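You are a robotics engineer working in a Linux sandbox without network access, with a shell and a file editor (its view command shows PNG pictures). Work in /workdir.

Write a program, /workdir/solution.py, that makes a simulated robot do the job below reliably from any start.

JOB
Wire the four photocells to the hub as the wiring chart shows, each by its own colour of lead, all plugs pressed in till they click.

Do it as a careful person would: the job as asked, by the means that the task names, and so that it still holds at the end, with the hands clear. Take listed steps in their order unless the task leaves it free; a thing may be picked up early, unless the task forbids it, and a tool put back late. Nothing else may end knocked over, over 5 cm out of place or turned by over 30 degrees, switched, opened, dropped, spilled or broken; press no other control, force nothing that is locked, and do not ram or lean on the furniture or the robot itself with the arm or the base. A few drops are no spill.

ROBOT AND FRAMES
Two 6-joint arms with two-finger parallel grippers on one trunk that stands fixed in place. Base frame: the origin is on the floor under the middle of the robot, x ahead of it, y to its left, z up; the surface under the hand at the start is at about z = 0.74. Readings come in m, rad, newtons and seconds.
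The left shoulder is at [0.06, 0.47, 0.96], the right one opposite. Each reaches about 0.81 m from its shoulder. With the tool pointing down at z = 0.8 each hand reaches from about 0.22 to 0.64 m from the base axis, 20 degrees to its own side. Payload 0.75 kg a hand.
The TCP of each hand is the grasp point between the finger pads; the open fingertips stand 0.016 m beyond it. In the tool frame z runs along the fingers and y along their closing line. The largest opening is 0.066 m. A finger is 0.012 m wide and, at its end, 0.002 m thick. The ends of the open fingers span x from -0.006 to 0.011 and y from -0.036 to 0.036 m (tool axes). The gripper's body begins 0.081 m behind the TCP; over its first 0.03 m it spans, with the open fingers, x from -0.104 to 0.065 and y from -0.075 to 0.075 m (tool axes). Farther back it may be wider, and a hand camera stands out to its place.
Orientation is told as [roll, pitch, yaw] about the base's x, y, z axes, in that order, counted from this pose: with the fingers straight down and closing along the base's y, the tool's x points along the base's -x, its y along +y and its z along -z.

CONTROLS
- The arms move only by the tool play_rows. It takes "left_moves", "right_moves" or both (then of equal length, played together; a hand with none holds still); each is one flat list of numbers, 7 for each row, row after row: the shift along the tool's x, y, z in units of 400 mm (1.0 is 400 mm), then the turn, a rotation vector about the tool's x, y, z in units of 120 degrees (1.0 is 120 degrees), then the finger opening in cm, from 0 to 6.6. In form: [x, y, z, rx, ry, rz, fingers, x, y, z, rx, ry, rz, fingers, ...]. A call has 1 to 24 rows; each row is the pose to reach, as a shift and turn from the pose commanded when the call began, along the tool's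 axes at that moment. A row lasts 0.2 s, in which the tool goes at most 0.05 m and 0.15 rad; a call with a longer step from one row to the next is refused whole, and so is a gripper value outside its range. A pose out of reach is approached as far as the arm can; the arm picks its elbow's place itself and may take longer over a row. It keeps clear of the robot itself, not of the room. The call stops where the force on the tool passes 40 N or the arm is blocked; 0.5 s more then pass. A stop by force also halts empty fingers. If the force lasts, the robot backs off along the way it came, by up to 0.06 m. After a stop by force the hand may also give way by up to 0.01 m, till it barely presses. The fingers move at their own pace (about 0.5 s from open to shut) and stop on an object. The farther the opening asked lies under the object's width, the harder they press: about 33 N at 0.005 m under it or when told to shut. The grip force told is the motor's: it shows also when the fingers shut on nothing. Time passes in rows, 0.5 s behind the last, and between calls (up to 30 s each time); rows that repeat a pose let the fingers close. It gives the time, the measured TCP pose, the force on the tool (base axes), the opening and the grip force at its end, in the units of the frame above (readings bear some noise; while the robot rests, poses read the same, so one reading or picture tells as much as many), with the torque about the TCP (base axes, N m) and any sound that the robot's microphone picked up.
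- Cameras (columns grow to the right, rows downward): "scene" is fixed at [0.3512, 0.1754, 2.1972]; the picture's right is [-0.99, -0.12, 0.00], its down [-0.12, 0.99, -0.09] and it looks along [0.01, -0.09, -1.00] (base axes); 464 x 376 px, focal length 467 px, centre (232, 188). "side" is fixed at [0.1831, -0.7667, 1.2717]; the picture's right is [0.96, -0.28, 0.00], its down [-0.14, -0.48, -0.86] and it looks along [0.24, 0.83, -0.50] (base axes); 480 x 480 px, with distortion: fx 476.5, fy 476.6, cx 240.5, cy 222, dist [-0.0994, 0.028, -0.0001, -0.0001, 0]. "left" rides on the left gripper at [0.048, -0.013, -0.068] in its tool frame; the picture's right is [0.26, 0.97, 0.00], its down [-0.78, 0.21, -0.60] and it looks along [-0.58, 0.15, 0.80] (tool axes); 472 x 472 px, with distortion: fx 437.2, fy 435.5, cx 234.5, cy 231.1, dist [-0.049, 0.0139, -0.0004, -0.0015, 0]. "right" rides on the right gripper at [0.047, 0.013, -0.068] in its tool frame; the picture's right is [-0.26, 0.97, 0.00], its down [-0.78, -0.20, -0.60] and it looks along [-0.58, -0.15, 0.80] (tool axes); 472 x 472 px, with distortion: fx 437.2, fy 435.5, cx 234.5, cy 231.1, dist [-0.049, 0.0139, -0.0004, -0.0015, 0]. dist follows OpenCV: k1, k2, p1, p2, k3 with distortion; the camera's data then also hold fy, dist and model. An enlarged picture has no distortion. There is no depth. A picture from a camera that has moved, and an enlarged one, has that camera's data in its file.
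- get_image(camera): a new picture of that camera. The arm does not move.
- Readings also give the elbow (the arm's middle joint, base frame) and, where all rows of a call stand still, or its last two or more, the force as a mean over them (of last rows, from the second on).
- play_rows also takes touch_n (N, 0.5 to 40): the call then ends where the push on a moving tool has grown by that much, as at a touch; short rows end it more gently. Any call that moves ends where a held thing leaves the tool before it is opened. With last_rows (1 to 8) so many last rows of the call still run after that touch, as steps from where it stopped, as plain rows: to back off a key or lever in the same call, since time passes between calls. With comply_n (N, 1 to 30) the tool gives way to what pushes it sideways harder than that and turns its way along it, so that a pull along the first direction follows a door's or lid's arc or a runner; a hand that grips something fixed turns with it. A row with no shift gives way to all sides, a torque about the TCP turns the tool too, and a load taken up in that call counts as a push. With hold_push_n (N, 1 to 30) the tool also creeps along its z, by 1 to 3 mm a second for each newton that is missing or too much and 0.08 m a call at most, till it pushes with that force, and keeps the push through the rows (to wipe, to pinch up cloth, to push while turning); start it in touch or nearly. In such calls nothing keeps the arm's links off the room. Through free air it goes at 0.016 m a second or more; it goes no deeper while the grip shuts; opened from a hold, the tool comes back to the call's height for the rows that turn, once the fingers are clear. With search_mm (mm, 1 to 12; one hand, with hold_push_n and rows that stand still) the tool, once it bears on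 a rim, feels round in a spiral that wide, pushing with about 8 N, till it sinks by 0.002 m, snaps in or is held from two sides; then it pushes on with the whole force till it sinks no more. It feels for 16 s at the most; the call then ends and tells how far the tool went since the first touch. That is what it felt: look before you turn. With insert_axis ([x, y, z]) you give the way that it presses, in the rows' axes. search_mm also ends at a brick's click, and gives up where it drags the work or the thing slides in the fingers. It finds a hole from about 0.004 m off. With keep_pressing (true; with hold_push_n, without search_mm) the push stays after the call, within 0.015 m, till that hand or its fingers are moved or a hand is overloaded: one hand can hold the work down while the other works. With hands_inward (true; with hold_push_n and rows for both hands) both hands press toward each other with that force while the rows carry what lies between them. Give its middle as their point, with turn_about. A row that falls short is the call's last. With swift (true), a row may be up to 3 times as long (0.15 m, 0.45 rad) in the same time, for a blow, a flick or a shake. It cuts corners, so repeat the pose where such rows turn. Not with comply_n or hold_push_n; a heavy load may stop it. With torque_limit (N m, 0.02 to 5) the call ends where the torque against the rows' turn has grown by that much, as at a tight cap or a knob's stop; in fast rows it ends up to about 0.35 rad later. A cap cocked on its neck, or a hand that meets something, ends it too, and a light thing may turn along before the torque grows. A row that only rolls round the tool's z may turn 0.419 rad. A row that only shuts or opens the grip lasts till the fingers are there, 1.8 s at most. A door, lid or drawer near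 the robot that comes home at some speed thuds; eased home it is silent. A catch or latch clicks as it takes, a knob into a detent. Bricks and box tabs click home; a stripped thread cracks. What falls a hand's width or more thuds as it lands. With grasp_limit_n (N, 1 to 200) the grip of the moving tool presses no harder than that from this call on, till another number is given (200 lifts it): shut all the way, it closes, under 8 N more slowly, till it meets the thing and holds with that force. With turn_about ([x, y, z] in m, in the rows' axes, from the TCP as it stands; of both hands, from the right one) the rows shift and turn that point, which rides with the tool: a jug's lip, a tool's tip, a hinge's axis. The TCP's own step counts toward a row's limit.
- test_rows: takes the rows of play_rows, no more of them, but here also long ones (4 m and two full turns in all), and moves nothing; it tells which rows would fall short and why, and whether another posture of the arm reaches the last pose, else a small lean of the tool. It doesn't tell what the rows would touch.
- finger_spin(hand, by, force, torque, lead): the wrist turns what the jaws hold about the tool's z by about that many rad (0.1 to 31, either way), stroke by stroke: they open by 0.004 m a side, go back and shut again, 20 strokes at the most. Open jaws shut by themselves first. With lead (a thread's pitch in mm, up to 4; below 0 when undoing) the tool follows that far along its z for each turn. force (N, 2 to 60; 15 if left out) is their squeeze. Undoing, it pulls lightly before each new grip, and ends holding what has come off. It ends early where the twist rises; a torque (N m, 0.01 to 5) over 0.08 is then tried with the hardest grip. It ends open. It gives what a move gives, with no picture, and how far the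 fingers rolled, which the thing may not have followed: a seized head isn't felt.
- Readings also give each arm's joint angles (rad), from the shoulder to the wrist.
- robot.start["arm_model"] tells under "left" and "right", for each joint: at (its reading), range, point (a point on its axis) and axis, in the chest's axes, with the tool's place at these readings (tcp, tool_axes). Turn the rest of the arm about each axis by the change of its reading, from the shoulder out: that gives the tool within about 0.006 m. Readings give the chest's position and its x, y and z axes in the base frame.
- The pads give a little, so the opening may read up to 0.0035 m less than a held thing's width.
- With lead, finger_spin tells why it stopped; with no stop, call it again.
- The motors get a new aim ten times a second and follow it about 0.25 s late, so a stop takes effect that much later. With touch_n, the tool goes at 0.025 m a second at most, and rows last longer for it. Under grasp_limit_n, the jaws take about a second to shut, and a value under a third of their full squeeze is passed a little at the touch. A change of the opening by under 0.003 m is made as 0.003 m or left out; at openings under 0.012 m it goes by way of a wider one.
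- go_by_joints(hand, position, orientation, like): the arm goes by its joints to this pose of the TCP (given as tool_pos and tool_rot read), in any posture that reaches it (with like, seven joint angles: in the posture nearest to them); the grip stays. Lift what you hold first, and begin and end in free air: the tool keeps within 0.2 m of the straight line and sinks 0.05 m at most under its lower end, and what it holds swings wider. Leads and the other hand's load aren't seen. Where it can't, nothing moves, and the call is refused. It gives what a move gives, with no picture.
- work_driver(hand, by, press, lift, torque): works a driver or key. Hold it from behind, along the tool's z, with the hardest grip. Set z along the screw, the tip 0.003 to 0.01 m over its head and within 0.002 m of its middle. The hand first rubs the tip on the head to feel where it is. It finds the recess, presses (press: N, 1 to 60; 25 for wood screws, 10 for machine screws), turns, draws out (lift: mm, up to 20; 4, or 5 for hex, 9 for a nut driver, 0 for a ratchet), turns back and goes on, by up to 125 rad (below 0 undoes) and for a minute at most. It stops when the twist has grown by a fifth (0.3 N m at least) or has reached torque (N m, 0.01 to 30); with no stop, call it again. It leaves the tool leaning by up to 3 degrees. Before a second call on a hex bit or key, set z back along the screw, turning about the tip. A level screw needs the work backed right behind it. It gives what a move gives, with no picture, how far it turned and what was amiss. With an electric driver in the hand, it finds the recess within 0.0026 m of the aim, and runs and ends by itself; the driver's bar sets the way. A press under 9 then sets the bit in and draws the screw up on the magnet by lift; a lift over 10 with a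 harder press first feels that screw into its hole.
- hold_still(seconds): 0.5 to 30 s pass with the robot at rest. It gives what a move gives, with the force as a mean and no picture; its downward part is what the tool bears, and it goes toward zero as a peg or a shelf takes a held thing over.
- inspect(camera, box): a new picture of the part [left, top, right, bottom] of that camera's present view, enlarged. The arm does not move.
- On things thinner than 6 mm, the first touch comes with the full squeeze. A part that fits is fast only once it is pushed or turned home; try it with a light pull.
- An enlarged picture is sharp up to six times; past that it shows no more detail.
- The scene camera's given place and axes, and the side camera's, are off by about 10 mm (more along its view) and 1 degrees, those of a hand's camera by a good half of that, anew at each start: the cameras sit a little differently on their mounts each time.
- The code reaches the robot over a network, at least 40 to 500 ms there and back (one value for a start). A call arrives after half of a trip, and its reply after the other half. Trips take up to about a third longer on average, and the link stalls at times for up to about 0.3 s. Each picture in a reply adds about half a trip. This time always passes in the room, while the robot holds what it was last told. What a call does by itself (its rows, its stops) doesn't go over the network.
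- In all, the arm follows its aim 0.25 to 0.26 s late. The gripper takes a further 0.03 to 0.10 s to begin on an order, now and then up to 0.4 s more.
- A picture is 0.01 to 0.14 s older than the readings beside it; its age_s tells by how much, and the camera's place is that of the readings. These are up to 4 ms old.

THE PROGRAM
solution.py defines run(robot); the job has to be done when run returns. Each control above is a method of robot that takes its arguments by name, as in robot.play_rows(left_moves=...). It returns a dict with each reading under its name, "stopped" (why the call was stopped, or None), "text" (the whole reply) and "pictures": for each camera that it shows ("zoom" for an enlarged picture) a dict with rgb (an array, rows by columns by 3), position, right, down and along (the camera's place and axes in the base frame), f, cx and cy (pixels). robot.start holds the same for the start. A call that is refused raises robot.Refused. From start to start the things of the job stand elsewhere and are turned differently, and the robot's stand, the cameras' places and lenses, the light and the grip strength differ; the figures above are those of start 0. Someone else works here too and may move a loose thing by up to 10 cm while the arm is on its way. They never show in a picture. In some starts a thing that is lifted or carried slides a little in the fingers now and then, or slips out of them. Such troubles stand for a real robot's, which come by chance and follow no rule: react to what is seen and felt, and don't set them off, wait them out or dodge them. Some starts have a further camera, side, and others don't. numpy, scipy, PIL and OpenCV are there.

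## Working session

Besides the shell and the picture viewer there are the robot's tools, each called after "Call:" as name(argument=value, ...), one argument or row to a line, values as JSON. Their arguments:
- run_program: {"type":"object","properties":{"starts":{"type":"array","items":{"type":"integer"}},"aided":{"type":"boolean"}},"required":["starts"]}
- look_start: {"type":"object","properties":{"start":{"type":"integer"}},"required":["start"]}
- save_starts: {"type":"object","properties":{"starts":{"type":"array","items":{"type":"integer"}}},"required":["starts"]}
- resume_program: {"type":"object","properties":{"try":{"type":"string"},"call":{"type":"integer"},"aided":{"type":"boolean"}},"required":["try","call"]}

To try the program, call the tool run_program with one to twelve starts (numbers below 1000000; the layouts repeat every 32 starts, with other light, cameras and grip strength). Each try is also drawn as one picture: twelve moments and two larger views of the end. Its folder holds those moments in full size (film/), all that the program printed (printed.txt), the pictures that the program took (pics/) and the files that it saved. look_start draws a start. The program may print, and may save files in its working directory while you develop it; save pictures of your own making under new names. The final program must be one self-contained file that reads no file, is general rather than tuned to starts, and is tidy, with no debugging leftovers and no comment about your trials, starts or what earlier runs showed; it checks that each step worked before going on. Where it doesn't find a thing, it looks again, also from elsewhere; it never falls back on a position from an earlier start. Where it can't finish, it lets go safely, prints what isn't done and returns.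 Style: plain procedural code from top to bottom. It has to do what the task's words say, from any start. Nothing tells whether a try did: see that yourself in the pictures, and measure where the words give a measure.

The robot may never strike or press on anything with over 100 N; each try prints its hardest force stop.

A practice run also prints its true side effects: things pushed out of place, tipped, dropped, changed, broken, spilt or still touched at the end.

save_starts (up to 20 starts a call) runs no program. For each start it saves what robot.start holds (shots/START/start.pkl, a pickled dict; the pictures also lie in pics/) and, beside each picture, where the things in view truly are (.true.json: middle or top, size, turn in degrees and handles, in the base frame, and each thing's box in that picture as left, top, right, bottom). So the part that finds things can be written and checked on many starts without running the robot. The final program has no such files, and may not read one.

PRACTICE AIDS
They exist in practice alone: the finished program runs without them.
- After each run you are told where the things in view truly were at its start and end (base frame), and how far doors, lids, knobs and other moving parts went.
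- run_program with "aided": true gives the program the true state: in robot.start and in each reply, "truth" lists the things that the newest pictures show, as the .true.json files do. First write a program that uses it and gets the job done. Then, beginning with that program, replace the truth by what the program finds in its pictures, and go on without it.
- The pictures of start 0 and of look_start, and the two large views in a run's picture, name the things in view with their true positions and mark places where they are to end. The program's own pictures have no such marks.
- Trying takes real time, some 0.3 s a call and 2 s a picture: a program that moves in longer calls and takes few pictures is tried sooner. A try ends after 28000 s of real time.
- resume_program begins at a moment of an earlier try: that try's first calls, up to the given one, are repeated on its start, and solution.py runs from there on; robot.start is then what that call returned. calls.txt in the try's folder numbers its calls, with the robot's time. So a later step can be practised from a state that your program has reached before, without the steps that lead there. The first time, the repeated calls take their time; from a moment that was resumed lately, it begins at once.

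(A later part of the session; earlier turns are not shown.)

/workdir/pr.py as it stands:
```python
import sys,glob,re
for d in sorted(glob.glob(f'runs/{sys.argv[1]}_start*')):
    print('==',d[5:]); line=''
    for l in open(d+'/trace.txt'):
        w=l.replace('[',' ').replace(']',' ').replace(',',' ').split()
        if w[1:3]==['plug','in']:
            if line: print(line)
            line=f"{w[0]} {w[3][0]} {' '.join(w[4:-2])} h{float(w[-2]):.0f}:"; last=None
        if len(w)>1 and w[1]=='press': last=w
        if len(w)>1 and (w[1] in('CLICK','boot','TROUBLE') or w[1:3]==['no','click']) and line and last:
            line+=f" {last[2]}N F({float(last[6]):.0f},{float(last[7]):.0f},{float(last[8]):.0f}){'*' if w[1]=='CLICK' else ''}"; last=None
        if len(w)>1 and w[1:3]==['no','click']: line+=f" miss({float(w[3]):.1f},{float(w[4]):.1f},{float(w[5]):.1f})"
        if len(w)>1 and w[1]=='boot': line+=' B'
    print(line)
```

Call:
run_program(
  starts=[0,1,3,4,6,8,9,10],
)

```text
start 0: the program ran to its end; ended at 939 s after 549 calls; force stops 0; side effects: none; picture: runs/025_start0/film.png
truly, at the start (base frame, m): yellow lead middle [0.463, -0.377, 0.743]; yellow plug middle [0.349, -0.318, 0.746], turned -106.0 degrees; yellow plug middle [0.335, -0.365, 0.746], turned -106.0 degrees; green lead middle [0.386, 0.276, 0.743]; green plug middle [0.289, 0.343, 0.746], turned -130.0 degrees; green plug middle [0.258, 0.306, 0.746], turned -130.0 degrees; blue lead middle [0.521, 0.461, 0.743]; blue plug middle [0.396, 0.489, 0.746], turned -92.0 degrees; blue plug middle [0.394, 0.441, 0.746], turned -92.0 degrees; red lead middle [0.373, -0.105, 0.743]; red plug middle [0.277, -0.038, 0.746], turned -58.0 degrees; red plug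 middle [0.303, -0.078, 0.746], turned -58.0 degrees; wiring chart middle [0.701, 0.09, 0.873], turned -83.0 degrees
truly, at the end (base frame, m): yellow lead middle [0.504, 0.061, 0.877]; yellow plug middle [0.512, 0.191, 0.837], turned -145.0 degrees; yellow plug middle [0.4, 0.023, 0.802], turned -175.0 degrees; green lead middle [0.458, 0.079, 0.865]; green plug middle [0.512, 0.117, 0.837], turned -162.0 degrees; green plug middle [0.4, 0.175, 0.801], turned 172.0 degrees; blue lead middle [0.455, -0.031, 0.82]; blue plug middle [0.512, 0.043, 0.837], turned 65.0 degrees; blue plug middle [0.401, -0.015, 0.801], turned 127.0 degrees; red lead middle [0.459, 0.05, 0.822]; red plug middle [0.4, 0.099, 0.802], turned -11.0 degrees; red plug middle [0.512, -0.031, 0.837], turned 46.0 degrees; short belt module middle [0.325, -0.72, 0.747], turned -91.0 degrees; long belt module middle [0.235, -0.735, 0.747], turned -88.0 degrees; long belt module middle [0.415, -0.735, 0.747], turned -91.0 degrees; long belt module middle [0.325, -0.835, 0.747], turned -93.0 degrees

start 1: the program ran to its end; ended at 801 s after 645 calls; force stops 0; side effects: none; picture: runs/025_start1/film.png
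truly, at the start (base frame, m): yellow lead middle [0.349, -0.313, 0.744]; yellow plug middle [0.229, -0.296, 0.746], turned -89.0 degrees; yellow plug middle [0.219, -0.343, 0.746], turned -83.0 degrees; green lead middle [0.35, 0.241, 0.743]; green plug middle [0.222, 0.23, 0.746], turned -74.0 degrees; green plug middle [0.235, 0.184, 0.746], turned -74.0 degrees; blue lead middle [0.387, 0.338, 0.743]; blue plug middle [0.26, 0.325, 0.746], turned -74.0 degrees; blue plug middle [0.274, 0.279, 0.746], turned -74.0 degrees; red lead middle [0.388, -0.255, 0.744]; red plug middle [0.269, -0.208, 0.746], turned -101.0 degrees; red plug middle [0.261, -0.255, 0.746], turned -101.0 degrees; wiring chart middle [0.652, 0.111, 0.873], turned -89.0 degrees
truly, at the end (base frame, m): yellow lead middle [0.449, 0.013, 0.883]; yellow plug middle [0.462, 0.141, 0.837], turned -148.0 degrees; yellow plug middle [0.35, -0.026, 0.802], turned 163.0 degrees; green lead middle [0.37, 0.07, 0.818]; green plug middle [0.35, 0.125, 0.801], turned 168.0 degrees; green plug middle [0.462, 0.067, 0.838], turned 123.0 degrees; blue lead middle [0.404, -0.08, 0.821]; blue plug middle [0.462, -0.007, 0.838], turned 65.0 degrees; blue plug middle [0.351, -0.065, 0.802], turned 115.0 degrees; red lead middle [0.44, 0.022, 0.837]; red plug middle [0.462, -0.081, 0.837], turned -121.0 degrees; red plug middle [0.35, 0.049, 0.803], turned -102.0 degrees; short belt module middle [0.275, -0.77, 0.747], turned -91.0 degrees; long belt module middle [0.185, -0.785, 0.747], turned -88.0 degrees; long belt module middle [0.365, -0.785, 0.747], turned -91.0 degrees; long belt module middle [0.275, -0.885, 0.747], turned -93.0 degrees

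start 3: the program ran to its end; ended at 690 s after 544 calls; force stops 0; side effects: none; picture: runs/025_start3/film.png
truly, at the start (base frame, m): yellow lead middle [0.533, -0.315, 0.743]; yellow plug middle [0.407, -0.341, 0.746], turned -67.0 degrees; yellow plug middle [0.426, -0.385, 0.746], turned -67.0 degrees; green lead middle [0.508, 0.339, 0.743]; green plug middle [0.384, 0.307, 0.746], turned -64.0 degrees; green plug middle [0.405, 0.263, 0.746], turned -64.0 degrees; blue lead middle [0.387, 0.342, 0.743]; blue plug middle [0.275, 0.344, 0.746], turned -103.0 degrees; blue plug middle [0.264, 0.297, 0.746], turned -103.0 degrees; red lead middle [0.517, -0.192, 0.743]; red plug middle [0.393, -0.162, 0.746], turned -93.0 degrees; red plug middle [0.39, -0.21, 0.746], turned -93.0 degrees; wiring chart middle [0.697, 0.067, 0.873], turned -85.0 degrees
truly, at the end (base frame, m): yellow lead middle [0.499, 0.009, 0.886]; yellow plug middle [0.512, 0.141, 0.837], turned -147.0 degrees; yellow plug middle [0.401, -0.026, 0.802], turned 166.0 degrees; green lead middle [0.44, 0.041, 0.835]; green plug middle [0.512, 0.067, 0.837], turned 115.0 degrees; green plug middle [0.401, 0.125, 0.802], turned -176.0 degrees; blue lead middle [0.478, -0.09, 0.839]; blue plug middle [0.511, -0.007, 0.839], turned 98.0 degrees; blue plug middle [0.4, -0.066, 0.802], turned 146.0 degrees; red lead middle [0.471, 0.019, 0.832]; red plug middle [0.512, -0.081, 0.837], turned -107.0 degrees; red plug middle [0.4, 0.049, 0.801], turned -104.0 degrees; short belt module middle [0.325, -0.77, 0.747], turned -91.0 degrees; long belt module middle [0.235, -0.785, 0.747], turned -88.0 degrees; long belt module middle [0.415, -0.785, 0.747], turned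 -91.0 degrees; short belt module middle [0.235, -0.885, 0.747], turned -88.0 degrees

start 4: the program ran to its end; ended at 828 s after 523 calls; force stops 0; side effects: none; picture: runs/025_start4/film.png
truly, at the start (base frame, m): yellow lead middle [0.336, -0.387, 0.743]; yellow plug middle [0.213, -0.423, 0.746], turned -63.0 degrees; yellow plug middle [0.235, -0.466, 0.746], turned -63.0 degrees; green lead middle [0.354, 0.246, 0.743]; green plug middle [0.229, 0.271, 0.746], turned -90.0 degrees; green plug middle [0.228, 0.223, 0.746], turned -90.0 degrees; blue lead middle [0.45, 0.432, 0.743]; blue plug middle [0.328, 0.396, 0.746], turned -63.0 degrees; blue plug middle [0.35, 0.354, 0.746], turned -63.0 degrees; red lead middle [0.406, -0.221, 0.743]; red plug middle [0.278, -0.212, 0.746], turned -83.0 degrees; red plug middle [0.284, -0.26, 0.746], turned -83.0 degrees; wiring chart middle [0.575, 0.061, 0.873], turned -90.0 degrees
truly, at the end (base frame, m): yellow lead middle [0.393, -0.035, 0.852]; yellow plug middle [0.301, -0.078, 0.802], turned -164.0 degrees; yellow plug middle [0.412, 0.091, 0.837], turned -66.0 degrees; green lead middle [0.321, 0.0, 0.835]; green plug middle [0.412, 0.017, 0.837], turned 45.0 degrees; green plug middle [0.3, 0.075, 0.801], turned 131.0 degrees; blue lead middle [0.359, -0.128, 0.813]; blue plug middle [0.412, -0.057, 0.838], turned 62.0 degrees; blue plug middle [0.299, -0.115, 0.802], turned 126.0 degrees; red lead middle [0.375, -0.042, 0.82]; red plug middle [0.3, -0.001, 0.802], turned -57.0 degrees; red plug middle [0.412, -0.131, 0.837], turned 103.0 degrees; short belt module middle [0.225, -0.82, 0.747], turned -91.0 degrees; long belt module middle [0.315, -0.835, 0.747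], turned -91.0 degrees; long belt module middle [0.225, -0.935, 0.747], turned -93.0 degrees; short belt module middle [0.315, -0.935, 0.747], turned -93.0 degrees

start 6: the program ran to its end; ended at 658 s after 470 calls; force stops 0; side effects: blue cell lead is still touched; picture: runs/025_start6/film.png
truly, at the start (base frame, m): yellow lead middle [0.372, -0.266, 0.743]; yellow plug middle [0.254, -0.317, 0.746], turned -56.0 degrees; yellow plug middle [0.281, -0.356, 0.746], turned -56.0 degrees; green lead middle [0.425, 0.288, 0.745]; green plug middle [0.294, 0.274, 0.746], turned -75.0 degrees; green plug middle [0.318, 0.224, 0.746], turned -75.0 degrees; blue lead middle [0.41, 0.321, 0.744]; blue plug middle [0.312, 0.406, 0.746], turned -121.0 degrees; blue plug middle [0.294, 0.366, 0.746], turned -123.0 degrees; red lead middle [0.396, -0.109, 0.761]; red plug middle [0.278, -0.14, 0.746], turned -67.0 degrees; red plug middle [0.297, -0.184, 0.746], turned -67.0 degrees
truly, at the end (base frame, m): yellow lead middle [0.372, -0.266, 0.743]; yellow plug middle [0.254, -0.317, 0.746], turned -56.0 degrees; yellow plug middle [0.281, -0.356, 0.746], turned -56.0 degrees; green lead middle [0.427, 0.046, 0.833]; green plug middle [0.512, 0.067, 0.838], turned 60.0 degrees; green plug middle [0.401, 0.125, 0.802], turned -151.0 degrees; blue lead middle [0.286, 0.09, 1.226]; blue plug middle [0.264, 0.081, 1.116], turned 22.0 degrees; blue plug middle [0.302, 0.027, 1.116], turned 53.0 degrees; red lead middle [0.489, 0.018, 0.837]; red plug middle [0.512, -0.081, 0.837], turned -129.0 degrees; red plug middle [0.4, 0.048, 0.802], turned 159.0 degrees
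FAILED Trouble('no blue plug hangs in view')

start 8: the program ran to its end; ended at 687 s after 547 calls; force stops 0; side effects: none; picture: runs/025_start8/film.png
truly, at the start (base frame, m): yellow lead middle [0.333, -0.386, 0.743]; yellow plug middle [0.217, -0.342, 0.746], turned -102.0 degrees; yellow plug middle [0.203, -0.385, 0.746], turned -99.0 degrees; green lead middle [0.454, 0.213, 0.743]; green plug middle [0.326, 0.217, 0.746], turned -81.0 degrees; green plug middle [0.333, 0.17, 0.746], turned -81.0 degrees; blue lead middle [0.499, 0.364, 0.743]; blue plug middle [0.371, 0.361, 0.746], turned -78.0 degrees; blue plug middle [0.381, 0.314, 0.746], turned -78.0 degrees; red lead middle [0.35, -0.285, 0.743]; red plug middle [0.223, -0.241, 0.746], turned -107.0 degrees; red plug middle [0.231, -0.286, 0.746], turned -100.0 degrees; wiring chart middle [0.662, -0.061, 0.873], turned -93.0 degrees
truly, at the end (base frame, m): yellow lead middle [0.356, 0.037, 0.843]; yellow plug middle [0.35, -0.076, 0.803], turned 66.0 degrees; yellow plug middle [0.462, 0.091, 0.839], turned 103.0 degrees; green lead middle [0.372, 0.001, 0.835]; green plug middle [0.462, 0.017, 0.837], turned 45.0 degrees; green plug middle [0.351, 0.075, 0.803], turned 126.0 degrees; blue lead middle [0.4, -0.128, 0.82]; blue plug middle [0.462, -0.057, 0.837], turned 47.0 degrees; blue plug middle [0.349, -0.115, 0.803], turned 128.0 degrees; red lead middle [0.428, -0.035, 0.828]; red plug middle [0.462, -0.131, 0.838], turned -98.0 degrees; red plug middle [0.349, -0.001, 0.802], turned -117.0 degrees; long belt module middle [0.365, -0.835, 0.747], turned -91.0 degrees

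start 9: the program ran to its end; ended at 692 s after 523 calls; force stops 0; side effects: none; picture: runs/025_start9/film.png
truly, at the start (base frame, m): yellow lead middle [0.434, -0.446, 0.743]; yellow plug middle [0.332, -0.369, 0.746], turned -116.0 degrees; yellow plug middle [0.311, -0.413, 0.746], turned -116.0 degrees; green lead middle [0.491, 0.339, 0.743]; green plug middle [0.363, 0.332, 0.746], turned -76.0 degrees; green plug middle [0.375, 0.285, 0.746], turned -76.0 degrees; blue lead middle [0.369, 0.353, 0.743]; blue plug middle [0.273, 0.365, 0.746], turned -125.0 degrees; blue plug middle [0.246, 0.325, 0.746], turned -125.0 degrees; red lead middle [0.433, -0.188, 0.743]; red plug middle [0.315, -0.241, 0.746], turned -52.0 degrees; red plug middle [0.345, -0.279, 0.746], turned -52.0 degrees; wiring chart middle [0.658, -0.029, 0.873], turned -93.0 degrees
truly, at the end (base frame, m): yellow lead middle [0.354, 0.088, 0.847]; yellow plug middle [0.35, -0.027, 0.801], turned 62.0 degrees; yellow plug middle [0.462, 0.141, 0.838], turned 74.0 degrees; green lead middle [0.384, 0.039, 0.837]; green plug middle [0.462, 0.067, 0.838], turned 125.0 degrees; green plug middle [0.35, 0.125, 0.802], turned 157.0 degrees; blue lead middle [0.367, -0.015, 0.832]; blue plug middle [0.351, -0.065, 0.802], turned -163.0 degrees; blue plug middle [0.462, -0.007, 0.838], turned 76.0 degrees; red lead middle [0.414, 0.02, 0.816]; red plug middle [0.35, 0.049, 0.802], turned 45.0 degrees; red plug middle [0.462, -0.081, 0.838], turned 93.0 degrees; short belt module middle [0.275, -0.77, 0.747], turned -91.0 degrees; long belt module middle [0.365, -0.785, 0.747], turned -91.0 degrees; long belt module middle [0.275, -0.885, 0.747], turned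 -93.0 degrees; short belt module middle [0.365, -0.885, 0.747], turned -93.0 degrees

start 10: the program ran to its end; ended at 1107 s after 667 calls; force stops 2, the hardest at 40 N; side effects: none; picture: runs/025_start10/film.png
truly, at the start (base frame, m): yellow lead middle [0.556, -0.361, 0.744]; yellow plug middle [0.436, -0.369, 0.746], turned -69.0 degrees; yellow plug middle [0.435, -0.418, 0.746], turned -74.0 degrees; green lead middle [0.515, 0.228, 0.743]; green plug middle [0.387, 0.22, 0.746], turned -76.0 degrees; green plug middle [0.399, 0.174, 0.746], turned -76.0 degrees; blue lead middle [0.521, 0.34, 0.743]; blue plug middle [0.393, 0.353, 0.746], turned -85.0 degrees; blue plug middle [0.398, 0.305, 0.746], turned -85.0 degrees; red lead middle [0.53, -0.304, 0.744]; red plug middle [0.41, -0.255, 0.746], turned -106.0 degrees; red plug middle [0.406, -0.304, 0.746], turned -101.0 degrees
truly, at the end (base frame, m): yellow lead middle [0.531, -0.089, 0.859]; yellow plug middle [0.45, -0.127, 0.801], turned 6.0 degrees; yellow plug middle [0.562, 0.041, 0.837], turned -47.0 degrees; green lead middle [0.464, -0.038, 0.835]; green plug middle [0.562, -0.033, 0.837], turned 44.0 degrees; green plug middle [0.45, 0.025, 0.802], turned 123.0 degrees; blue lead middle [0.511, -0.176, 0.82]; blue plug middle [0.562, -0.107, 0.837], turned 50.0 degrees; blue plug middle [0.449, -0.165, 0.802], turned 155.0 degrees; red lead middle [0.552, -0.081, 0.838]; red plug middle [0.45, -0.051, 0.802], turned -91.0 degrees; red plug middle [0.562, -0.181, 0.837], turned -77.0 degrees; long belt module middle [0.285, -0.885, 0.747], turned -88.0 degrees; short belt module middle [0.375, -0.87, 0.747], turned -91.0 degrees
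```

```bash
cd /workdir; for d in runs/025_start*; do echo "== $d"; grep -E "TROUBLE|no click|boot|ALL DONE|STOP [a-zA-Z]{5}" $d/trace.txt | cut -c1-130 | tr '\n' '|'; echo; done
```

```text
== runs/025_start0
348 no click [ 0.1074 -1.2011 -8.2415]|355 boot 5.4|938 ALL DONE|
== runs/025_start1
381 TROUBLE the right hand has lost the lead|430 TROUBLE the right hand has lost the lead|801 ALL DONE|
== runs/025_start10
389 no click [-0.2763  0.1907 -7.4522]|399 boot 5.4|431 boot 5.8|459 boot 5.4|483 TROUBLE the plug does not click into WIDE|497 HEARD None STOP stopped in row 13 (left hand): the force on the tool passed its limit at 40 N (the readings are from after the|497 TROUBLE stopped in row 13 (left hand): the force on the tool passed its limit at 40 N (the readings are from after the stop); |502 HEARD None STOP stopped in row 8 (left hand): the force on the tool passed its limit at 40 N (the readings are from after the |502 TROUBLE stopped in row 8 (left hand): the force on the tool passed its limit at 40 N (the readings are from after the stop); t|838 no click [ 0.6102  0.0163 -8.1005]|846 boot 5.8|873 TROUBLE the yellow lead is no longer where it was|893 TROUBLE the yellow lead is no longer where it was|912 TROUBLE the yellow lead is no longer where it was|1106 ALL DONE|
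== runs/025_start3
690 ALL DONE|
== runs/025_start4
758 TROUBLE the yellow plug does not show between the fingers|781 TROUBLE the yellow plug does not show between the fingers|827 ALL DONE|
== runs/025_start6
500 HEARD None STOP stopped in row 4 (left hand): the arm was blocked; the commanded pose is now the measured one|500 TROUBLE stopped in row 4 (left hand): the arm was blocked; the commanded pose is now the measured one|539 TROUBLE no blue plug hangs in view|578 TROUBLE no blue plug hangs in view|618 TROUBLE no blue plug hangs in view|657 TROUBLE no blue plug hangs in view|
== runs/025_start8
546 TROUBLE the hanging yellow plug is out of sight|687 ALL DONE|
== runs/025_start9
692 ALL DONE|
```

```bash
cd /workdir && python pr.py 025; cat at.py; cat lg.py
```

```text
== 025_start0
205 l OUTFEED h-15: 11N F(2,-2,11)*
308 l port 3 h-75: 20N F(5,-8,17) miss(0.1,-1.2,-8.2) B 16N F(-2,-1,15)*
438 l WIDE h-70: 17N F(2,-5,13)*
524 l port 1 h-75: 14N F(4,-6,10)*
627 r PUSHER h20: 11N F(9,11,10)*
709 r port 6 h25: 14N F(2,-0,14)*
809 l LANE h-60: 14N F(4,-4,11)*
898 l port 5 h-20: 14N F(3,-5,11)*
== 025_start1
126 l OUTFEED h-25: 20N F(4,-3,20)*
193 l port 3 h-30: 11N F(2,2,12)*
300 r WIDE h80: 17N F(6,7,13)*
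483 r port 1 h35: 17N F(1,-2,19)*
565 r PUSHER h15: 11N F(1,-0,9)*
626 r port 6 h30: 14N F(2,-1,13)*
703 l LANE h-65: 14N F(1,-2,12)*
766 l port 5 h-30: 17N F(1,-2,19)*
== 025_start10
157 r OUTFEED h5: 14N F(8,5,13)*
246 r port 3 h80: 14N F(8,9,9)*
348 r WIDE h5: 20N F(5,3,20) miss(-0.3,0.2,-7.5) B 32N F(1,-2,36) B 32N F(8,7,33) B 32N F(3,-1,32)
538 r WIDE h5: 11N F(4,5,10)*
612 r port 1 h20: 14N F(7,8,13)*
713 r PUSHER h0: 14N F(5,1,11)*
796 r port 6 h70: 20N F(4,9,18) miss(0.6,0.0,-8.1) B 12N F(-2,1,15)*
982 l LANE h-70: 11N F(2,-1,11)*
1062 l port 5 h-35: 17N F(4,-4,12)*
== 025_start3
115 l OUTFEED h-30: 17N F(1,-1,13)*
182 l port 3 h-25: 20N F(4,-2,16)*
269 r WIDE h75: 14N F(7,8,10)*
367 r port 1 h35: 11N F(2,3,10)*
445 r PUSHER h15: 17N F(2,2,15)*
512 r port 6 h75: 14N F(2,6,11)*
593 l LANE h-65: 11N F(-2,0,10)*
660 l port 5 h-25: 11N F(4,-5,9)*
== 025_start4
150 l OUTFEED h-35: 17N F(6,-4,16)*
221 l port 3 h-90: 11N F(4,-6,7)*
313 r WIDE h0: 11N F(4,3,12)*
376 r port 1 h35: 14N F(2,2,15)*
471 r PUSHER h15: 17N F(4,4,16)*
556 r port 6 h95: 20N F(1,3,18)*
658 r LANE h30: 14N F(0,0,14)*
736 r port 5 h90: 8N F(-1,-1,13)
760 r port 5 h90: 8N F(-1,-1,2)
783 r port 5 h-45: 11N F(-0,3,13)*
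== 025_start6
131 l OUTFEED h-30: 20N F(2,-4,20)*
207 l port 3 h-85: 14N F(0,-3,12)*
298 r WIDE h75: 14N F(4,4,14)*
370 r port 1 h35: 20N F(4,8,15)*
492 r PUSHER h15:
== 025_start8
116 l OUTFEED h-35: 20N F(3,-2,18)*
182 l port 3 h-30: 14N F(4,-6,12)*
257 r WIDE h0: 14N F(3,4,14)*
314 r port 1 h30: 20N F(3,-0,20)*
404 r PUSHER h10: 14N F(5,5,14)*
466 r port 6 h25: 14N F(4,2,13)*
586 l LANE h-15: 11N F(10,-5,8)*
656 l port 5 h-30: 11N F(2,-2,11)*
== 025_start9
153 l OUTFEED h-25: 11N F(4,-6,10)*
210 l port 3 h-20: 17N F(6,-4,15)*
294 r WIDE h85: 14N F(6,7,13)*
359 r port 1 h35: 14N F(2,3,13)*
441 r PUSHER h15: 17N F(2,-0,16)*
503 r port 6 h25: 14N F(4,3,13)*
584 l LANE h-60: 17N F(4,-6,15)*
658 l port 5 h-35: 17N F(2,0,15)*
# at.py COLS RUN:t0:t1[:cam/tag substring] ... -> tmp/a.png of pictures taken in those time spans
import sys
exec(open('dev.py').read())
ims=[]
for a in sys.argv[2:]:
    run,t0,t1,*sel=a.split(':'); L=logs(run)
    for i,e in enumerate(L):
        if float(t0)<=round(e['t'])<=float(t1) and (not sel or sel[0] in e['cam']+'/'+e['tag']):
            s=float(os.environ.get('S',0.6)); im=cv2.resize(np.clip(e['pic']['rgb']*float(os.environ.get('G',1.2)),0,255).astype('u1'),(int(472*s),int(472*s)),interpolation=cv2.INTER_AREA)
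            cv2.putText(im,f"{run[9:]} #{i} {e['tag']} t{e['t']:.0f}",(4,im.shape[0]-6),0,.42,(255,0,255),1);ims.append(im)
mont(ims[:24],int(sys.argv[1]),'tmp/a.png')
# lg.py COLS RUN [index | tag-substring ...] [RUN ...]   (a RUN contains '_start'); S=0.7 scales
import sys
exec(open('dev.py').read())
ims=[];A=sys.argv[2:]
for k,a in enumerate(A):
    if '_start' in a:
        L=logs(a);name=a[4:]
        if k==len(A)-1: print(' '.join(f"{i}:{e['cam'][0]}{'/'+e['tag'] if e['tag'] else ''}@{e.get('t',0):.0f}" for i,e in enumerate(L) if i>20))
        continue
    for i in ([int(a)%len(L)] if a.lstrip('-').isdigit() else [i for i,e in enumerate(L) if a in e['cam']+':'+e['tag']]):
        s=float(os.environ.get('S',0.7)); im=cv2.resize(np.clip(L[i]['pic']['rgb']*float(os.environ.get('G',1.2)),0,255).astype('u1'),None,fx=s,fy=s,interpolation=cv2.INTER_AREA)
        cv2.putText(im,f"{name} {i} {L[i]['tag']} {L[i].get('t',0):.0f}",(4,im.shape[0]-6),0,.45,(255,0,255),1);ims.append(im)
if ims: mont(ims,int(sys.argv[1]),'tmp/a.png')
```

```bash
cd /workdir && awk '$1>=385 && $1<=580' runs/025_start6/trace.txt | cut -c1-190; S=0.62 python at.py 4 025_start6:480:580
```

```text
385   press 4 [ 0.7 -0.  -4.4] [-2.3, -4.9, 3.6] None
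388   press 8 [ 0.8 -0.2 -5.8] [0.8, 4.6, 6.9] None
391   press 11 [ 0.5 -0.4 -6.6] [-0.7, 0.5, 9.5] None
394   press 14 [ 0.1 -0.4 -7.6] [0.7, 0.1, 11.5] None
397   press 17 [-0.1 -0.7 -8.1] [1.8, 2.8, 15.1] None
400 HEARD snap STOP None
400   press 20 [ -0.6  -0.9 -11.2] [4.2, 7.6, 14.6] snap
402 CLICK port 1 [0. 0.]
412 STEP blue ['left', 'right'] {'left': None, 'right': None} ['PUSHER', 'port 6']
412 pick left neck [0.3985 0.2381 0.7425] [-0.7483  0.6633 -0.    ] 2.0
418 pick left neck [0.3902 0.2453 0.7425] [-0.7852  0.6192 -0.    ] 1.6
423 pick error [0.     0.0001 0.0009] [-7.1, 3.7, 2.3]
424 pick error [ 0.0009 -0.0004 -0.0003] [3.3, -3.1, 10.7]
425 grip left neck 2.6 33.0
427 grip left neck 2.4 33.6
427 STEP blue ['left', 'right'] {'left': 'neck', 'right': None} ['PUSHER', 'port 6']
442 grip left neck 2.4 33.2
444 grip left neck 2.4 32.7
444 hanging [0.27   0.0195 1.031 ] [-0.0096  0.106  -0.9943] 1.0 1.0
446 grip left neck 2.4 32.7
446 hanging [0.2736 0.0051 1.0301] [-0.0093  0.0742 -0.9972] 0.9992734 1.0
447 grip left neck 2.4 33.2
447 hanging [ 0.2761 -0.002   1.0303] [-0.013   0.0613 -0.998 ] 1.0 1.0
449 grip left neck 2.4 33.4
449 hanging [ 0.2779 -0.0056  1.0304] [-0.0063  0.0521 -0.9986] 1.0 1.0
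452 grip left cord 2.4 33.0
452 hanging [ 0.2781 -0.0089  1.0305] [-0.0004  0.0406 -0.9992] 1.0 1.0
454 grip left cord 2.4 32.4
454 hanging [ 0.2788 -0.0095  1.0307] [ 0.0009  0.0391 -0.9992] 1.0 1.0
456 grip left cord 2.4 33.0
456 hanging [ 0.2794 -0.0099  1.0306] [ 0.0104  0.0395 -0.9992] 1.0 1.0
458 grip left cord 2.4 32.9
458 hanging [ 0.2794 -0.01    1.0306] [ 0.0064  0.0374 -0.9993] 1.0 0.996
458 drop cord [0.0205 0.0321 0.3123]
461 grip right plug 11.4 33.0
461 STEP blue ['left', 'right'] {'left': 'cord', 'right': 'plug'} ['PUSHER', 'port 6']
464 STEP blue ['left', 'right'] {'left': None, 'right': 'plug'} ['PUSHER', 'port 6']
468 HEARD thud STOP None
476 grip right plug 11.5 33.0
476 hanging [0.2905 0.0059 0.9898] [ 0.1433  0.0056 -0.9897] 1.0 1.0
478 grip right plug 11.5 32.4
478 hanging [0.2885 0.0031 0.9892] [ 0.1448 -0.0143 -0.9894] 1.0 1.0
481 grip right plug 11.5 32.8
481 hanging [0.2884 0.0026 0.9888] [ 0.1543 -0.0166 -0.9879] 1.0 1.0
483 grip right plug 11.5 32.7
483 hanging [0.288  0.0028 0.9889] [ 0.1601 -0.0173 -0.9869] 1.0 1.0
485 grip right plug 11.5 33.2
485 hanging [0.2887 0.0025 0.9887] [ 0.1591 -0.02   -0.9871] 1.0 1.0
487 grip right plug 11.5 32.9
487 hanging [0.2888 0.0024 0.9889] [ 0.1599 -0.0184 -0.987 ] 1.0 1.0
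487 drop plug [ 0.0093 -0.0333  0.3619]
492 grip left neck 1.4 33.6
492 STEP blue ['left', 'right'] {'left': 'neck', 'right': 'plug'} ['PUSHER', 'port 6']
492 held [ 5.082   0.4907 13.2643] [ 0.7944 -0.0078  0.6074] tip moved [-0.3123  0.2959  0.8828] 0.933
492 hold 0.006 0.74
492 plug in right PUSHER 15.0 0.74
500 HEARD None STOP stopped in row 4 (left hand): the arm was blocked; the commanded pose is now the measured one
500 TROUBLE stopped in row 4 (left hand): the arm was blocked; the commanded pose is now the measured one
501 grip left neck 1.4 33.4
501 grip right plug 0.0 24.8
508 STEP blue ['left', 'right'] {'left': 'neck', 'right': None} ['PUSHER', 'port 6']
520 grip left neck 1.4 32.9
522 grip left neck 1.4 32.4
524 grip left neck 1.4 32.9
528 grip left neck 1.4 32.8
530 grip left neck 1.4 32.7
531 grip left neck 1.4 33.5
536 grip left neck 1.4 32.9
537 grip left neck 1.4 33.0
539 grip left neck 1.4 33.3
539 TROUBLE no blue plug hangs in view
541 grip left neck 1.4 32.7
541 grip right None 65.9 0.0
548 STEP blue ['left', 'right'] {'left': 'neck', 'right': None} ['PUSHER', 'port 6']
560 grip left neck 1.4 32.6
561 grip left neck 1.4 32.6
563 grip left neck 1.4 33.4
568 grip left neck 1.4 32.5
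569 grip left neck 1.4 32.9
571 grip left neck 1.4 32.4
575 grip left neck 1.4 32.8
577 grip left neck 1.4 32.8
578 grip left neck 1.4 32.5
578 TROUBLE no blue plug hangs in view
580 grip left neck 1.4 33.3
580 grip right None 65.9 0.1
```

View /workdir/tmp/a.png

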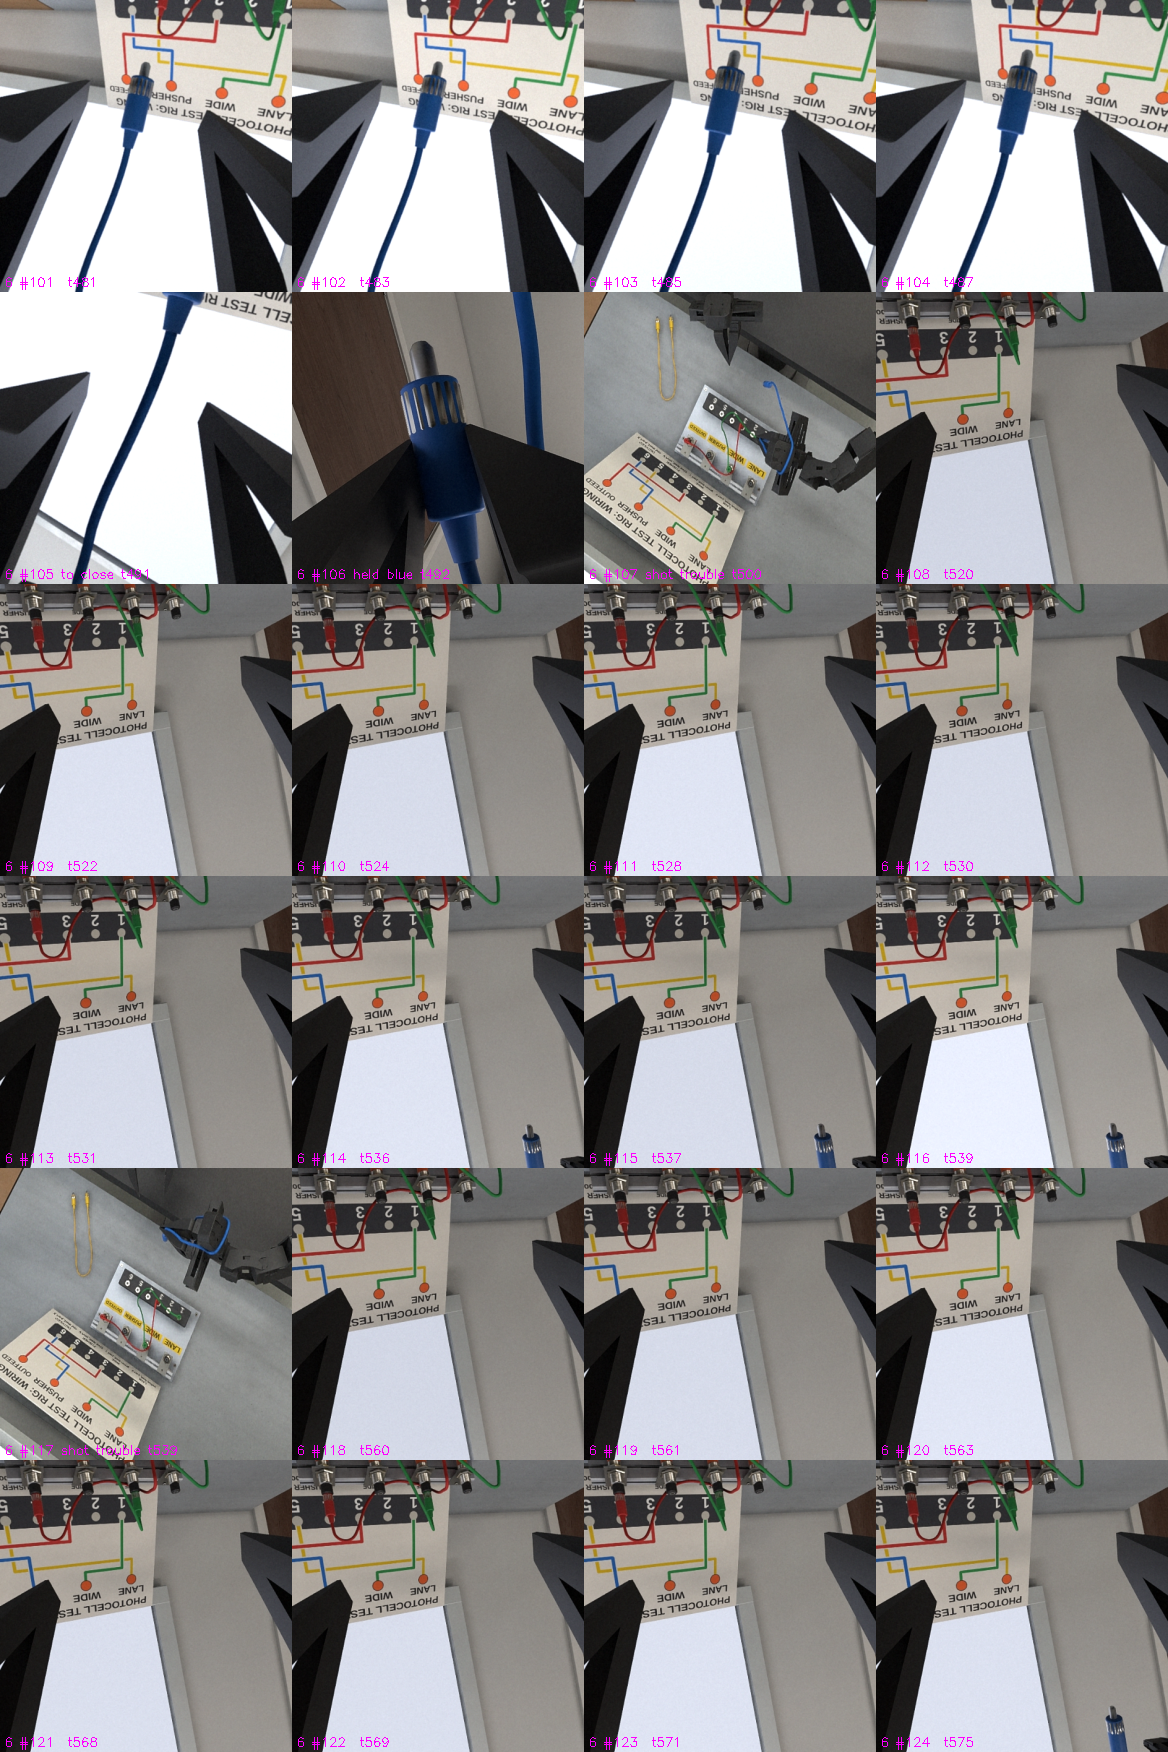

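```bash
cd /workdir && awk '$1>=345 && $1<=565' runs/025_start10/trace.txt | cut -c1-170; S=0.62 python at.py 4 025_start10:345:540
```

```text
348 grip right plug 11.5 33.1
348 STEP green ['right', 'left'] {'left': 'neck', 'right': 'plug'} ['WIDE', 'port 1']
348 held [ 5.5062 -0.0304 11.4869] [ 0.8026 -0.0048  0.5965] tip moved [-0.2358 -0.1516  0.8189] 0.786
348 hold 0.008 0.676
348 plug in right WIDE 5.0 0.676
356 grip right plug 11.5 33.3
356 held [ 5.481  -0.0579 11.4853] [ 0.8029 -0.0043  0.5961] tip moved [-0.0168 -0.0134 -0.0129] 0.95
362 tip error [-0.0166  0.3131  2.4877]
364 tip error [0.2315 0.7904 2.7796] [3.6, 4.0, 0.3]
365 tip error [-0.3968  0.1838 -0.5053] [-0.1, -1.1, 3.6]
368   press 4 [ 0.8 -0.1 -4.1] [2.9, 2.9, 5.6] None
371   press 8 [ 0.5 -0.2 -5.7] [1.7, -0.5, 7.3] None
374   press 11 [ 0.3 -0.4 -6.9] [4.9, 4.0, 9.7] None
378   press 14 [ 0.3 -0.1 -7.5] [7.5, 6.7, 14.3] None
381   press 17 [ 0.1 -0.3 -8.3] [7.8, 6.5, 16.3] None
384   press 20 [-0.4 -0.4 -8.5] [8.0, 5.9, 19.6] None
387   press 20 [-0.5 -0.4 -8.5] [4.9, 3.1, 19.5] None
389 grip right plug 11.5 32.5
389 held [ 5.4002 -0.0037 11.3678] [0.7921 0.0077 0.6104] tip moved [-0.3529  0.3544  0.2415] 0.879
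389 no click [-0.2763  0.1907 -7.4522]
399 boot 5.4
402   press 8 [ 0.1  0.6 -0.4] [1.8, 1.9, 10.9] None
405   press 12 [ 0.2 -1.1 -1.3] [-0.5, 0.0, 15.8] None
408   press 16 [-0.7 -1.8 -1.5] [-0.3, -0.2, 19.4] None
411   press 20 [-0.3 -2.1 -1.9] [4.2, 4.3, 24.7] None
415   press 24 [-0.7 -4.  -3. ] [-1.2, -1.7, 28.6] None
418   press 28 [-0.4 -3.8 -4.1] [5.3, 4.0, 31.8] None
421   press 32 [-0.6 -3.8 -4.7] [0.8, -2.2, 36.2] None
431 boot 5.8
434   press 8 [-0.7 -1.7 -0.1] [3.0, 4.0, 7.1] None
437   press 12 [-1.1 -1.7 -0.2] [4.3, 4.3, 12.7] None
440   press 16 [-1.1 -1.9 -0.3] [-1.0, -1.6, 18.1] None
444   press 20 [-1.5 -1.9 -0.3] [10.1, 11.0, 19.7] None
447   press 24 [-1.6 -1.8 -0.4] [7.0, 6.1, 22.6] None
450   press 28 [-1.7 -1.8 -0.5] [1.7, -1.0, 26.9] None
453   press 32 [-1.6 -1.6 -0.7] [8.1, 6.6, 33.1] None
459 boot 5.4
463   press 8 [-1.  -1.9 -0.2] [5.0, 5.9, 7.7] None
466   press 12 [-1.1 -2.4 -0.3] [2.0, 1.2, 10.4] None
469   press 16 [-1.8 -3.1 -0.5] [3.7, 3.7, 15.5] None
472   press 20 [-2.  -2.8 -0.6] [1.7, 0.0, 18.6] None
475   press 24 [-2.2 -2.7 -1. ] [5.3, 5.3, 23.1] None
479   press 28 [-2.4 -2.5 -1.4] [1.0, -1.2, 26.1] None
482   press 32 [-2.6 -2.4 -1.9] [2.7, -0.9, 31.6] None
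483 TROUBLE the plug does not click into WIDE
485 grip left neck 1.9 32.9
485 grip right None 5.8 32.7
494 STEP green ['right', 'left'] {'left': 'neck', 'right': None} ['WIDE', 'port 1']
497 HEARD None STOP stopped in row 13 (left hand): the force on the tool passed its limit at 40 N (the readings are from after the stop); the commanded pose is now the me
497 TROUBLE stopped in row 13 (left hand): the force on the tool passed its limit at 40 N (the readings are from after the stop); the commanded pose is now the measured o
499 grip left neck 1.9 33.1
499 grip right None 65.8 0.0
499 STEP green ['right', 'left'] {'left': 'neck', 'right': None} ['WIDE', 'port 1']
502 HEARD None STOP stopped in row 8 (left hand): the force on the tool passed its limit at 40 N (the readings are from after the stop); the commanded pose is now the mea
502 TROUBLE stopped in row 8 (left hand): the force on the tool passed its limit at 40 N (the readings are from after the stop); the commanded pose is now the measured on
504 grip left neck 1.9 32.4
504 grip right None 65.8 0.1
504 STEP green ['right', 'left'] {'left': 'neck', 'right': None} ['WIDE', 'port 1']
517 grip left neck 1.9 33.0
517 hanging [0.3154 0.0099 0.953 ] [ 0.0235  0.067  -0.9975] 0.9257442 1.0
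519 grip left neck 1.9 33.1
519 hanging [0.3116 0.0045 0.9528] [ 0.0036  0.0459 -0.9989] 0.907122 1.0
521 grip left neck 1.9 33.0
521 hanging [0.3101 0.0028 0.953 ] [ 0.022   0.0543 -0.9983] 0.92156565 1.0
525 grip left neck 1.9 32.9
525 hanging [0.3116 0.0039 0.9522] [-0.002   0.0424 -0.9991] 0.9055363 0.889
527 grip left neck 1.9 32.8
527 hanging [0.3109 0.0037 0.9522] [ 0.0182  0.0566 -0.9982] 0.8873574 0.889
530 grip left neck 1.9 33.3
530 hanging [0.311  0.0036 0.9524] [ 0.008   0.0465 -0.9989] 0.87924904 0.869
533 grip left neck 1.9 33.4
533 hanging [0.3107 0.0032 0.9522] [ 0.003   0.0463 -0.9989] 0.9035575 0.848
533 drop neck [-0.0104  0.0257  0.3978]
538 grip right plug 11.5 33.0
538 STEP green ['right', 'left'] {'left': 'neck', 'right': 'plug'} ['WIDE', 'port 1']
538 held [ 4.5841 -0.0705 12.0624] [ 0.8038 -0.0023  0.5948] tip moved [-0.9189 -0.1271  1.4674] 0.834
538 hold 0.007 0.638
538 plug in right WIDE 5.0 0.638
546 grip right plug 11.5 33.4
546 held [ 4.4971 -0.0994 12.2601] [ 0.8077 -0.0023  0.5896] tip moved [ 0.0096 -0.0291  0.0661] 0.837
548 tip error [0.6122 0.1209 5.4801]
550 tip error [-0.171  -0.1432  0.9778] [1.1, 0.7, 2.7]
552 tip error [-0.2326  0.0585 -2.4832] [-5.4, -6.5, 3.7]
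555   press 4 [ 0.   0.1 -3.2] [-1.5, 0.5, 7.0] None
558   press 8 [-0.3  0.  -5.2] [-3.6, -5.2, 9.8] None
561 HEARD snap STOP None
561   press 11 [-0.3  0.3 -8.2] [4.0, 4.8, 10.1] snap
563 CLICK WIDE [0. 0.]
```

View /workdir/tmp/a.png

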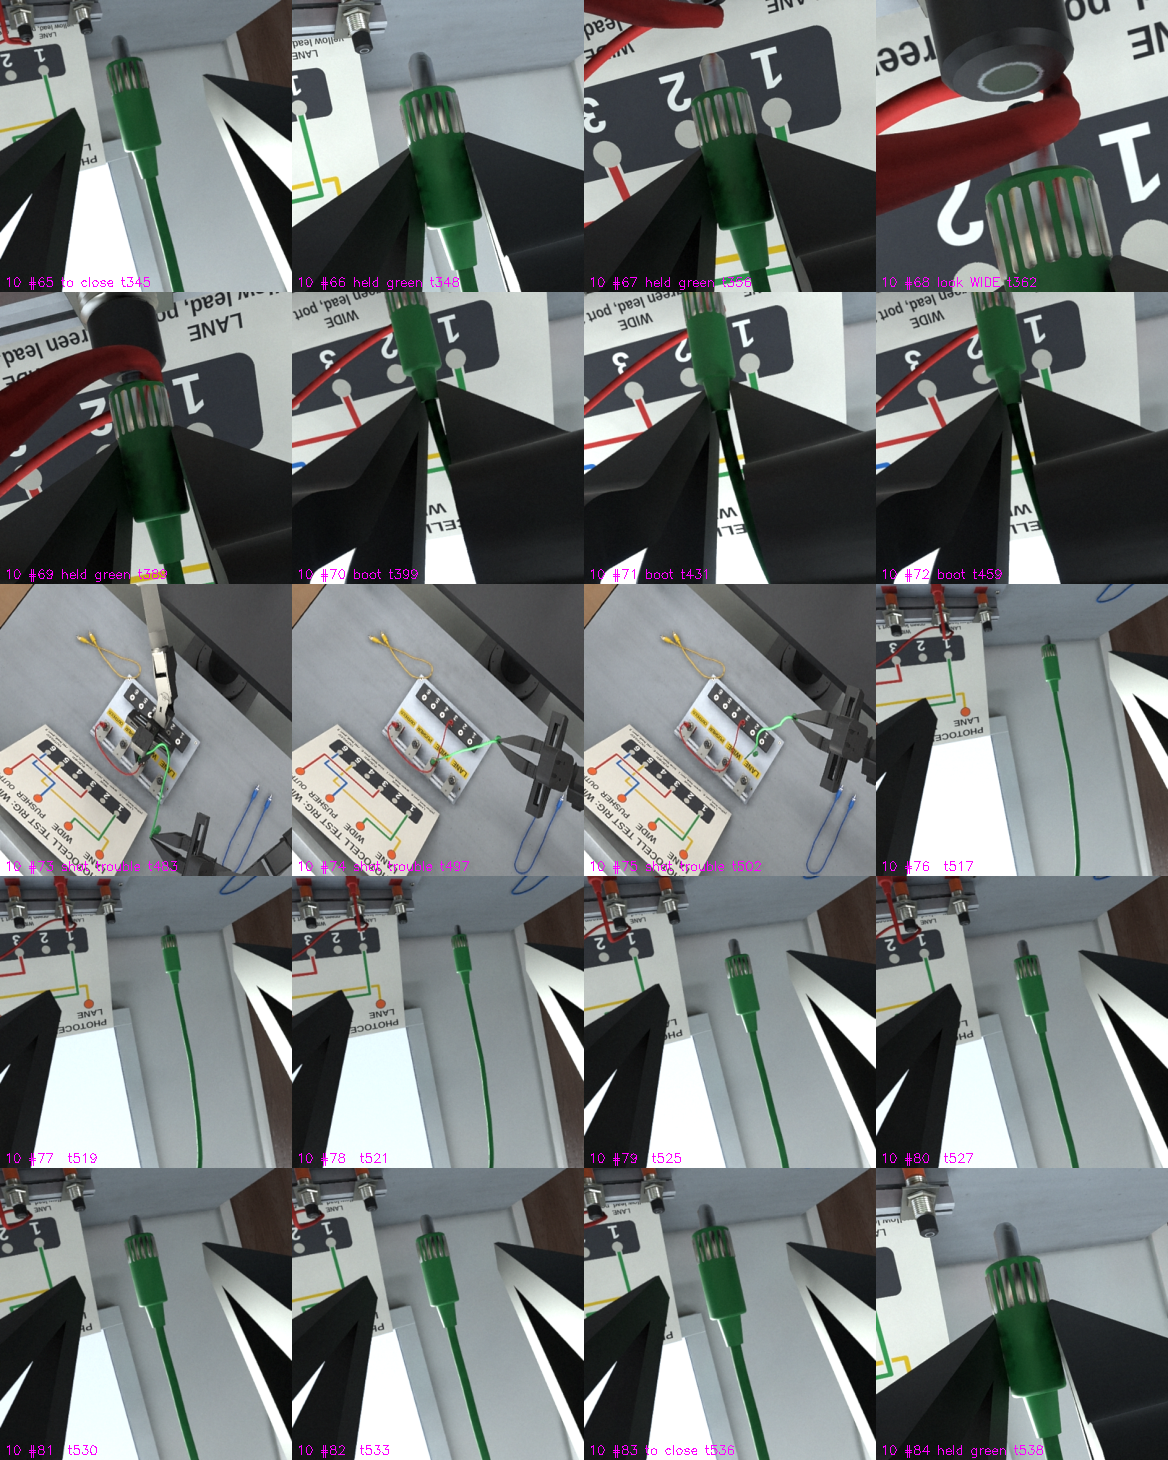

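```bash
cd /workdir && awk '$1>=730 && $1<=815' runs/025_start4/trace.txt | grep -v "grip \|tip error" | cut -c1-150; echo; awk '$1>=335 && $1<=485' runs/025_start1/trace.txt | grep -v "hanging\|tip error\|press" | cut -c1-150;  S=0.62 python at.py 4 025_start4:734:800 025_start1:365:385 025_start1:405:432
```

```text
736 STEP yellow ['right'] {'left': None, 'right': 'plug'} ['port 5']
736 plug in right port 5 90.0 0.396
744 held [ 1.7649 -0.4776 15.9084] [ 0.844  -0.0055  0.5363] tip moved [0.4482 0.1934 3.2502] 0.547
753   press 4 [ 1.1 -0.   0. ] [-1.5, -2.0, 10.4] None
756   press 8 [ 1.2 -0.  -0.1] [-1.4, -1.3, 13.4] None
758 held [ 0.1488 -0.4893 15.1858] [0.8978 0.0091 0.4404] tip moved [-0.2716  0.3544 -3.1215] 0.328
758 TROUBLE the yellow plug does not show between the fingers
760 STEP yellow ['right'] {'left': None, 'right': 'plug'} ['port 5']
760 plug in right port 5 90.0 0.399
765 held [ 7.8395  0.3665 22.9895] [ 0.4515 -0.004   0.8923] tip moved [-3.7374  0.881  15.9789] 0.457
776   press 4 [-4.1 -4.  -5.6] [0.0, -0.5, 2.2] None
779   press 8 [ -7.5  -9.1 -12. ] [-1.2, -1.0, 2.2] None
781 held [ 8.2837  0.1106 23.7974] [ 0.6594 -0.0037  0.7518] tip moved [ 5.6407 -0.2481 -2.7032] 0.36
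781 TROUBLE the yellow plug does not show between the fingers
783 STEP yellow ['right'] {'left': None, 'right': 'plug'} ['port 5']
783 plug in right port 5 -45.0 1
796 held [ 3.6883 -0.1829 11.3255] [ 0.7904 -0.0057  0.6126] tip moved [  4.3207  -0.5915 -18.6558] 0.946
805   press 4 [ 0.3  0.3 -3.2] [-0.3, 1.0, 7.6] None
808   press 8 [ 0.2  0.6 -5. ] [-1.0, -5.3, 11.7] None
811 HEARD snap STOP None
811   press 11 [-0.2  0.5 -7.4] [-0.1, 3.2, 13.1] snap
813 CLICK port 5 [0. 0.]

336 HEARD snap STOP None
338 CLICK WIDE [0. 0.]
340 STEP green ['left', 'right'] {'left': 'neck', 'right': None} ['port 1']
350 grip left neck 2.7 32.8
352 grip left neck 2.7 33.4
353 grip left neck 2.7 32.4
355 grip left neck 2.7 32.9
359 grip left neck 2.7 32.7
361 grip left neck 2.7 33.3
365 grip left neck 2.7 33.5
366 grip left neck 2.7 33.5
372 grip left neck 2.7 32.9
374 grip left neck 2.7 33.1
376 grip left neck 2.7 33.4
377 grip left neck 2.7 32.6
377 drop neck [ 0.0083 -0.0175  0.05  ]
381 grip right plug 0.0 26.0
381 TROUBLE the right hand has lost the lead
382 grip left neck 2.7 32.9
382 grip right None 0.0 25.1
391 STEP green ['left', 'right'] {'left': 'neck', 'right': None} ['port 1']
402 grip left neck 2.7 32.8
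403 grip left neck 2.7 32.9
405 grip left neck 2.7 33.2
409 grip left neck 2.7 33.0
410 grip left neck 2.7 32.7
414 grip left neck 2.7 32.6
416 grip left neck 2.7 32.6
419 grip left neck 2.7 32.8
421 grip left neck 2.7 32.3
424 grip left neck 2.7 33.1
425 grip left neck 2.7 33.0
425 drop neck [ 0.0059 -0.0179  0.0497]
430 grip right plug 0.0 23.0
430 TROUBLE the right hand has lost the lead
431 grip left neck 2.7 32.5
431 grip right None 0.0 22.8
438 STEP green ['left', 'right'] {'left': 'neck', 'right': None} ['port 1']
449 grip left neck 2.7 33.0
451 grip left neck 2.7 33.3
452 grip left neck 2.7 32.8
454 grip left neck 2.7 32.8
458 grip left neck 2.7 33.3
459 grip left neck 2.7 33.3
464 grip left neck 2.7 33.1
465 grip left neck 2.7 33.1
468 grip left neck 2.7 33.5
470 grip left neck 2.7 33.3
472 grip left neck 2.7 32.9
474 grip left neck 2.7 32.8
474 drop neck [ 0.0121 -0.0122  0.0496]
477 grip right plug 11.4 32.6
477 STEP green ['left', 'right'] {'left': 'neck', 'right': 'plug'} ['port 1']
477 held [ 3.9409 -0.1395 14.5149] [ 0.7964 -0.009   0.6047] tip moved [-2.1661 -0.3637  3.421 ] 0.945
477 hold 0.005 0.645
483 STEP green ['left', 'right'] {'left': None, 'right': 'plug'} ['port 1']
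483 plug in right port 1 35.0 0.645
```

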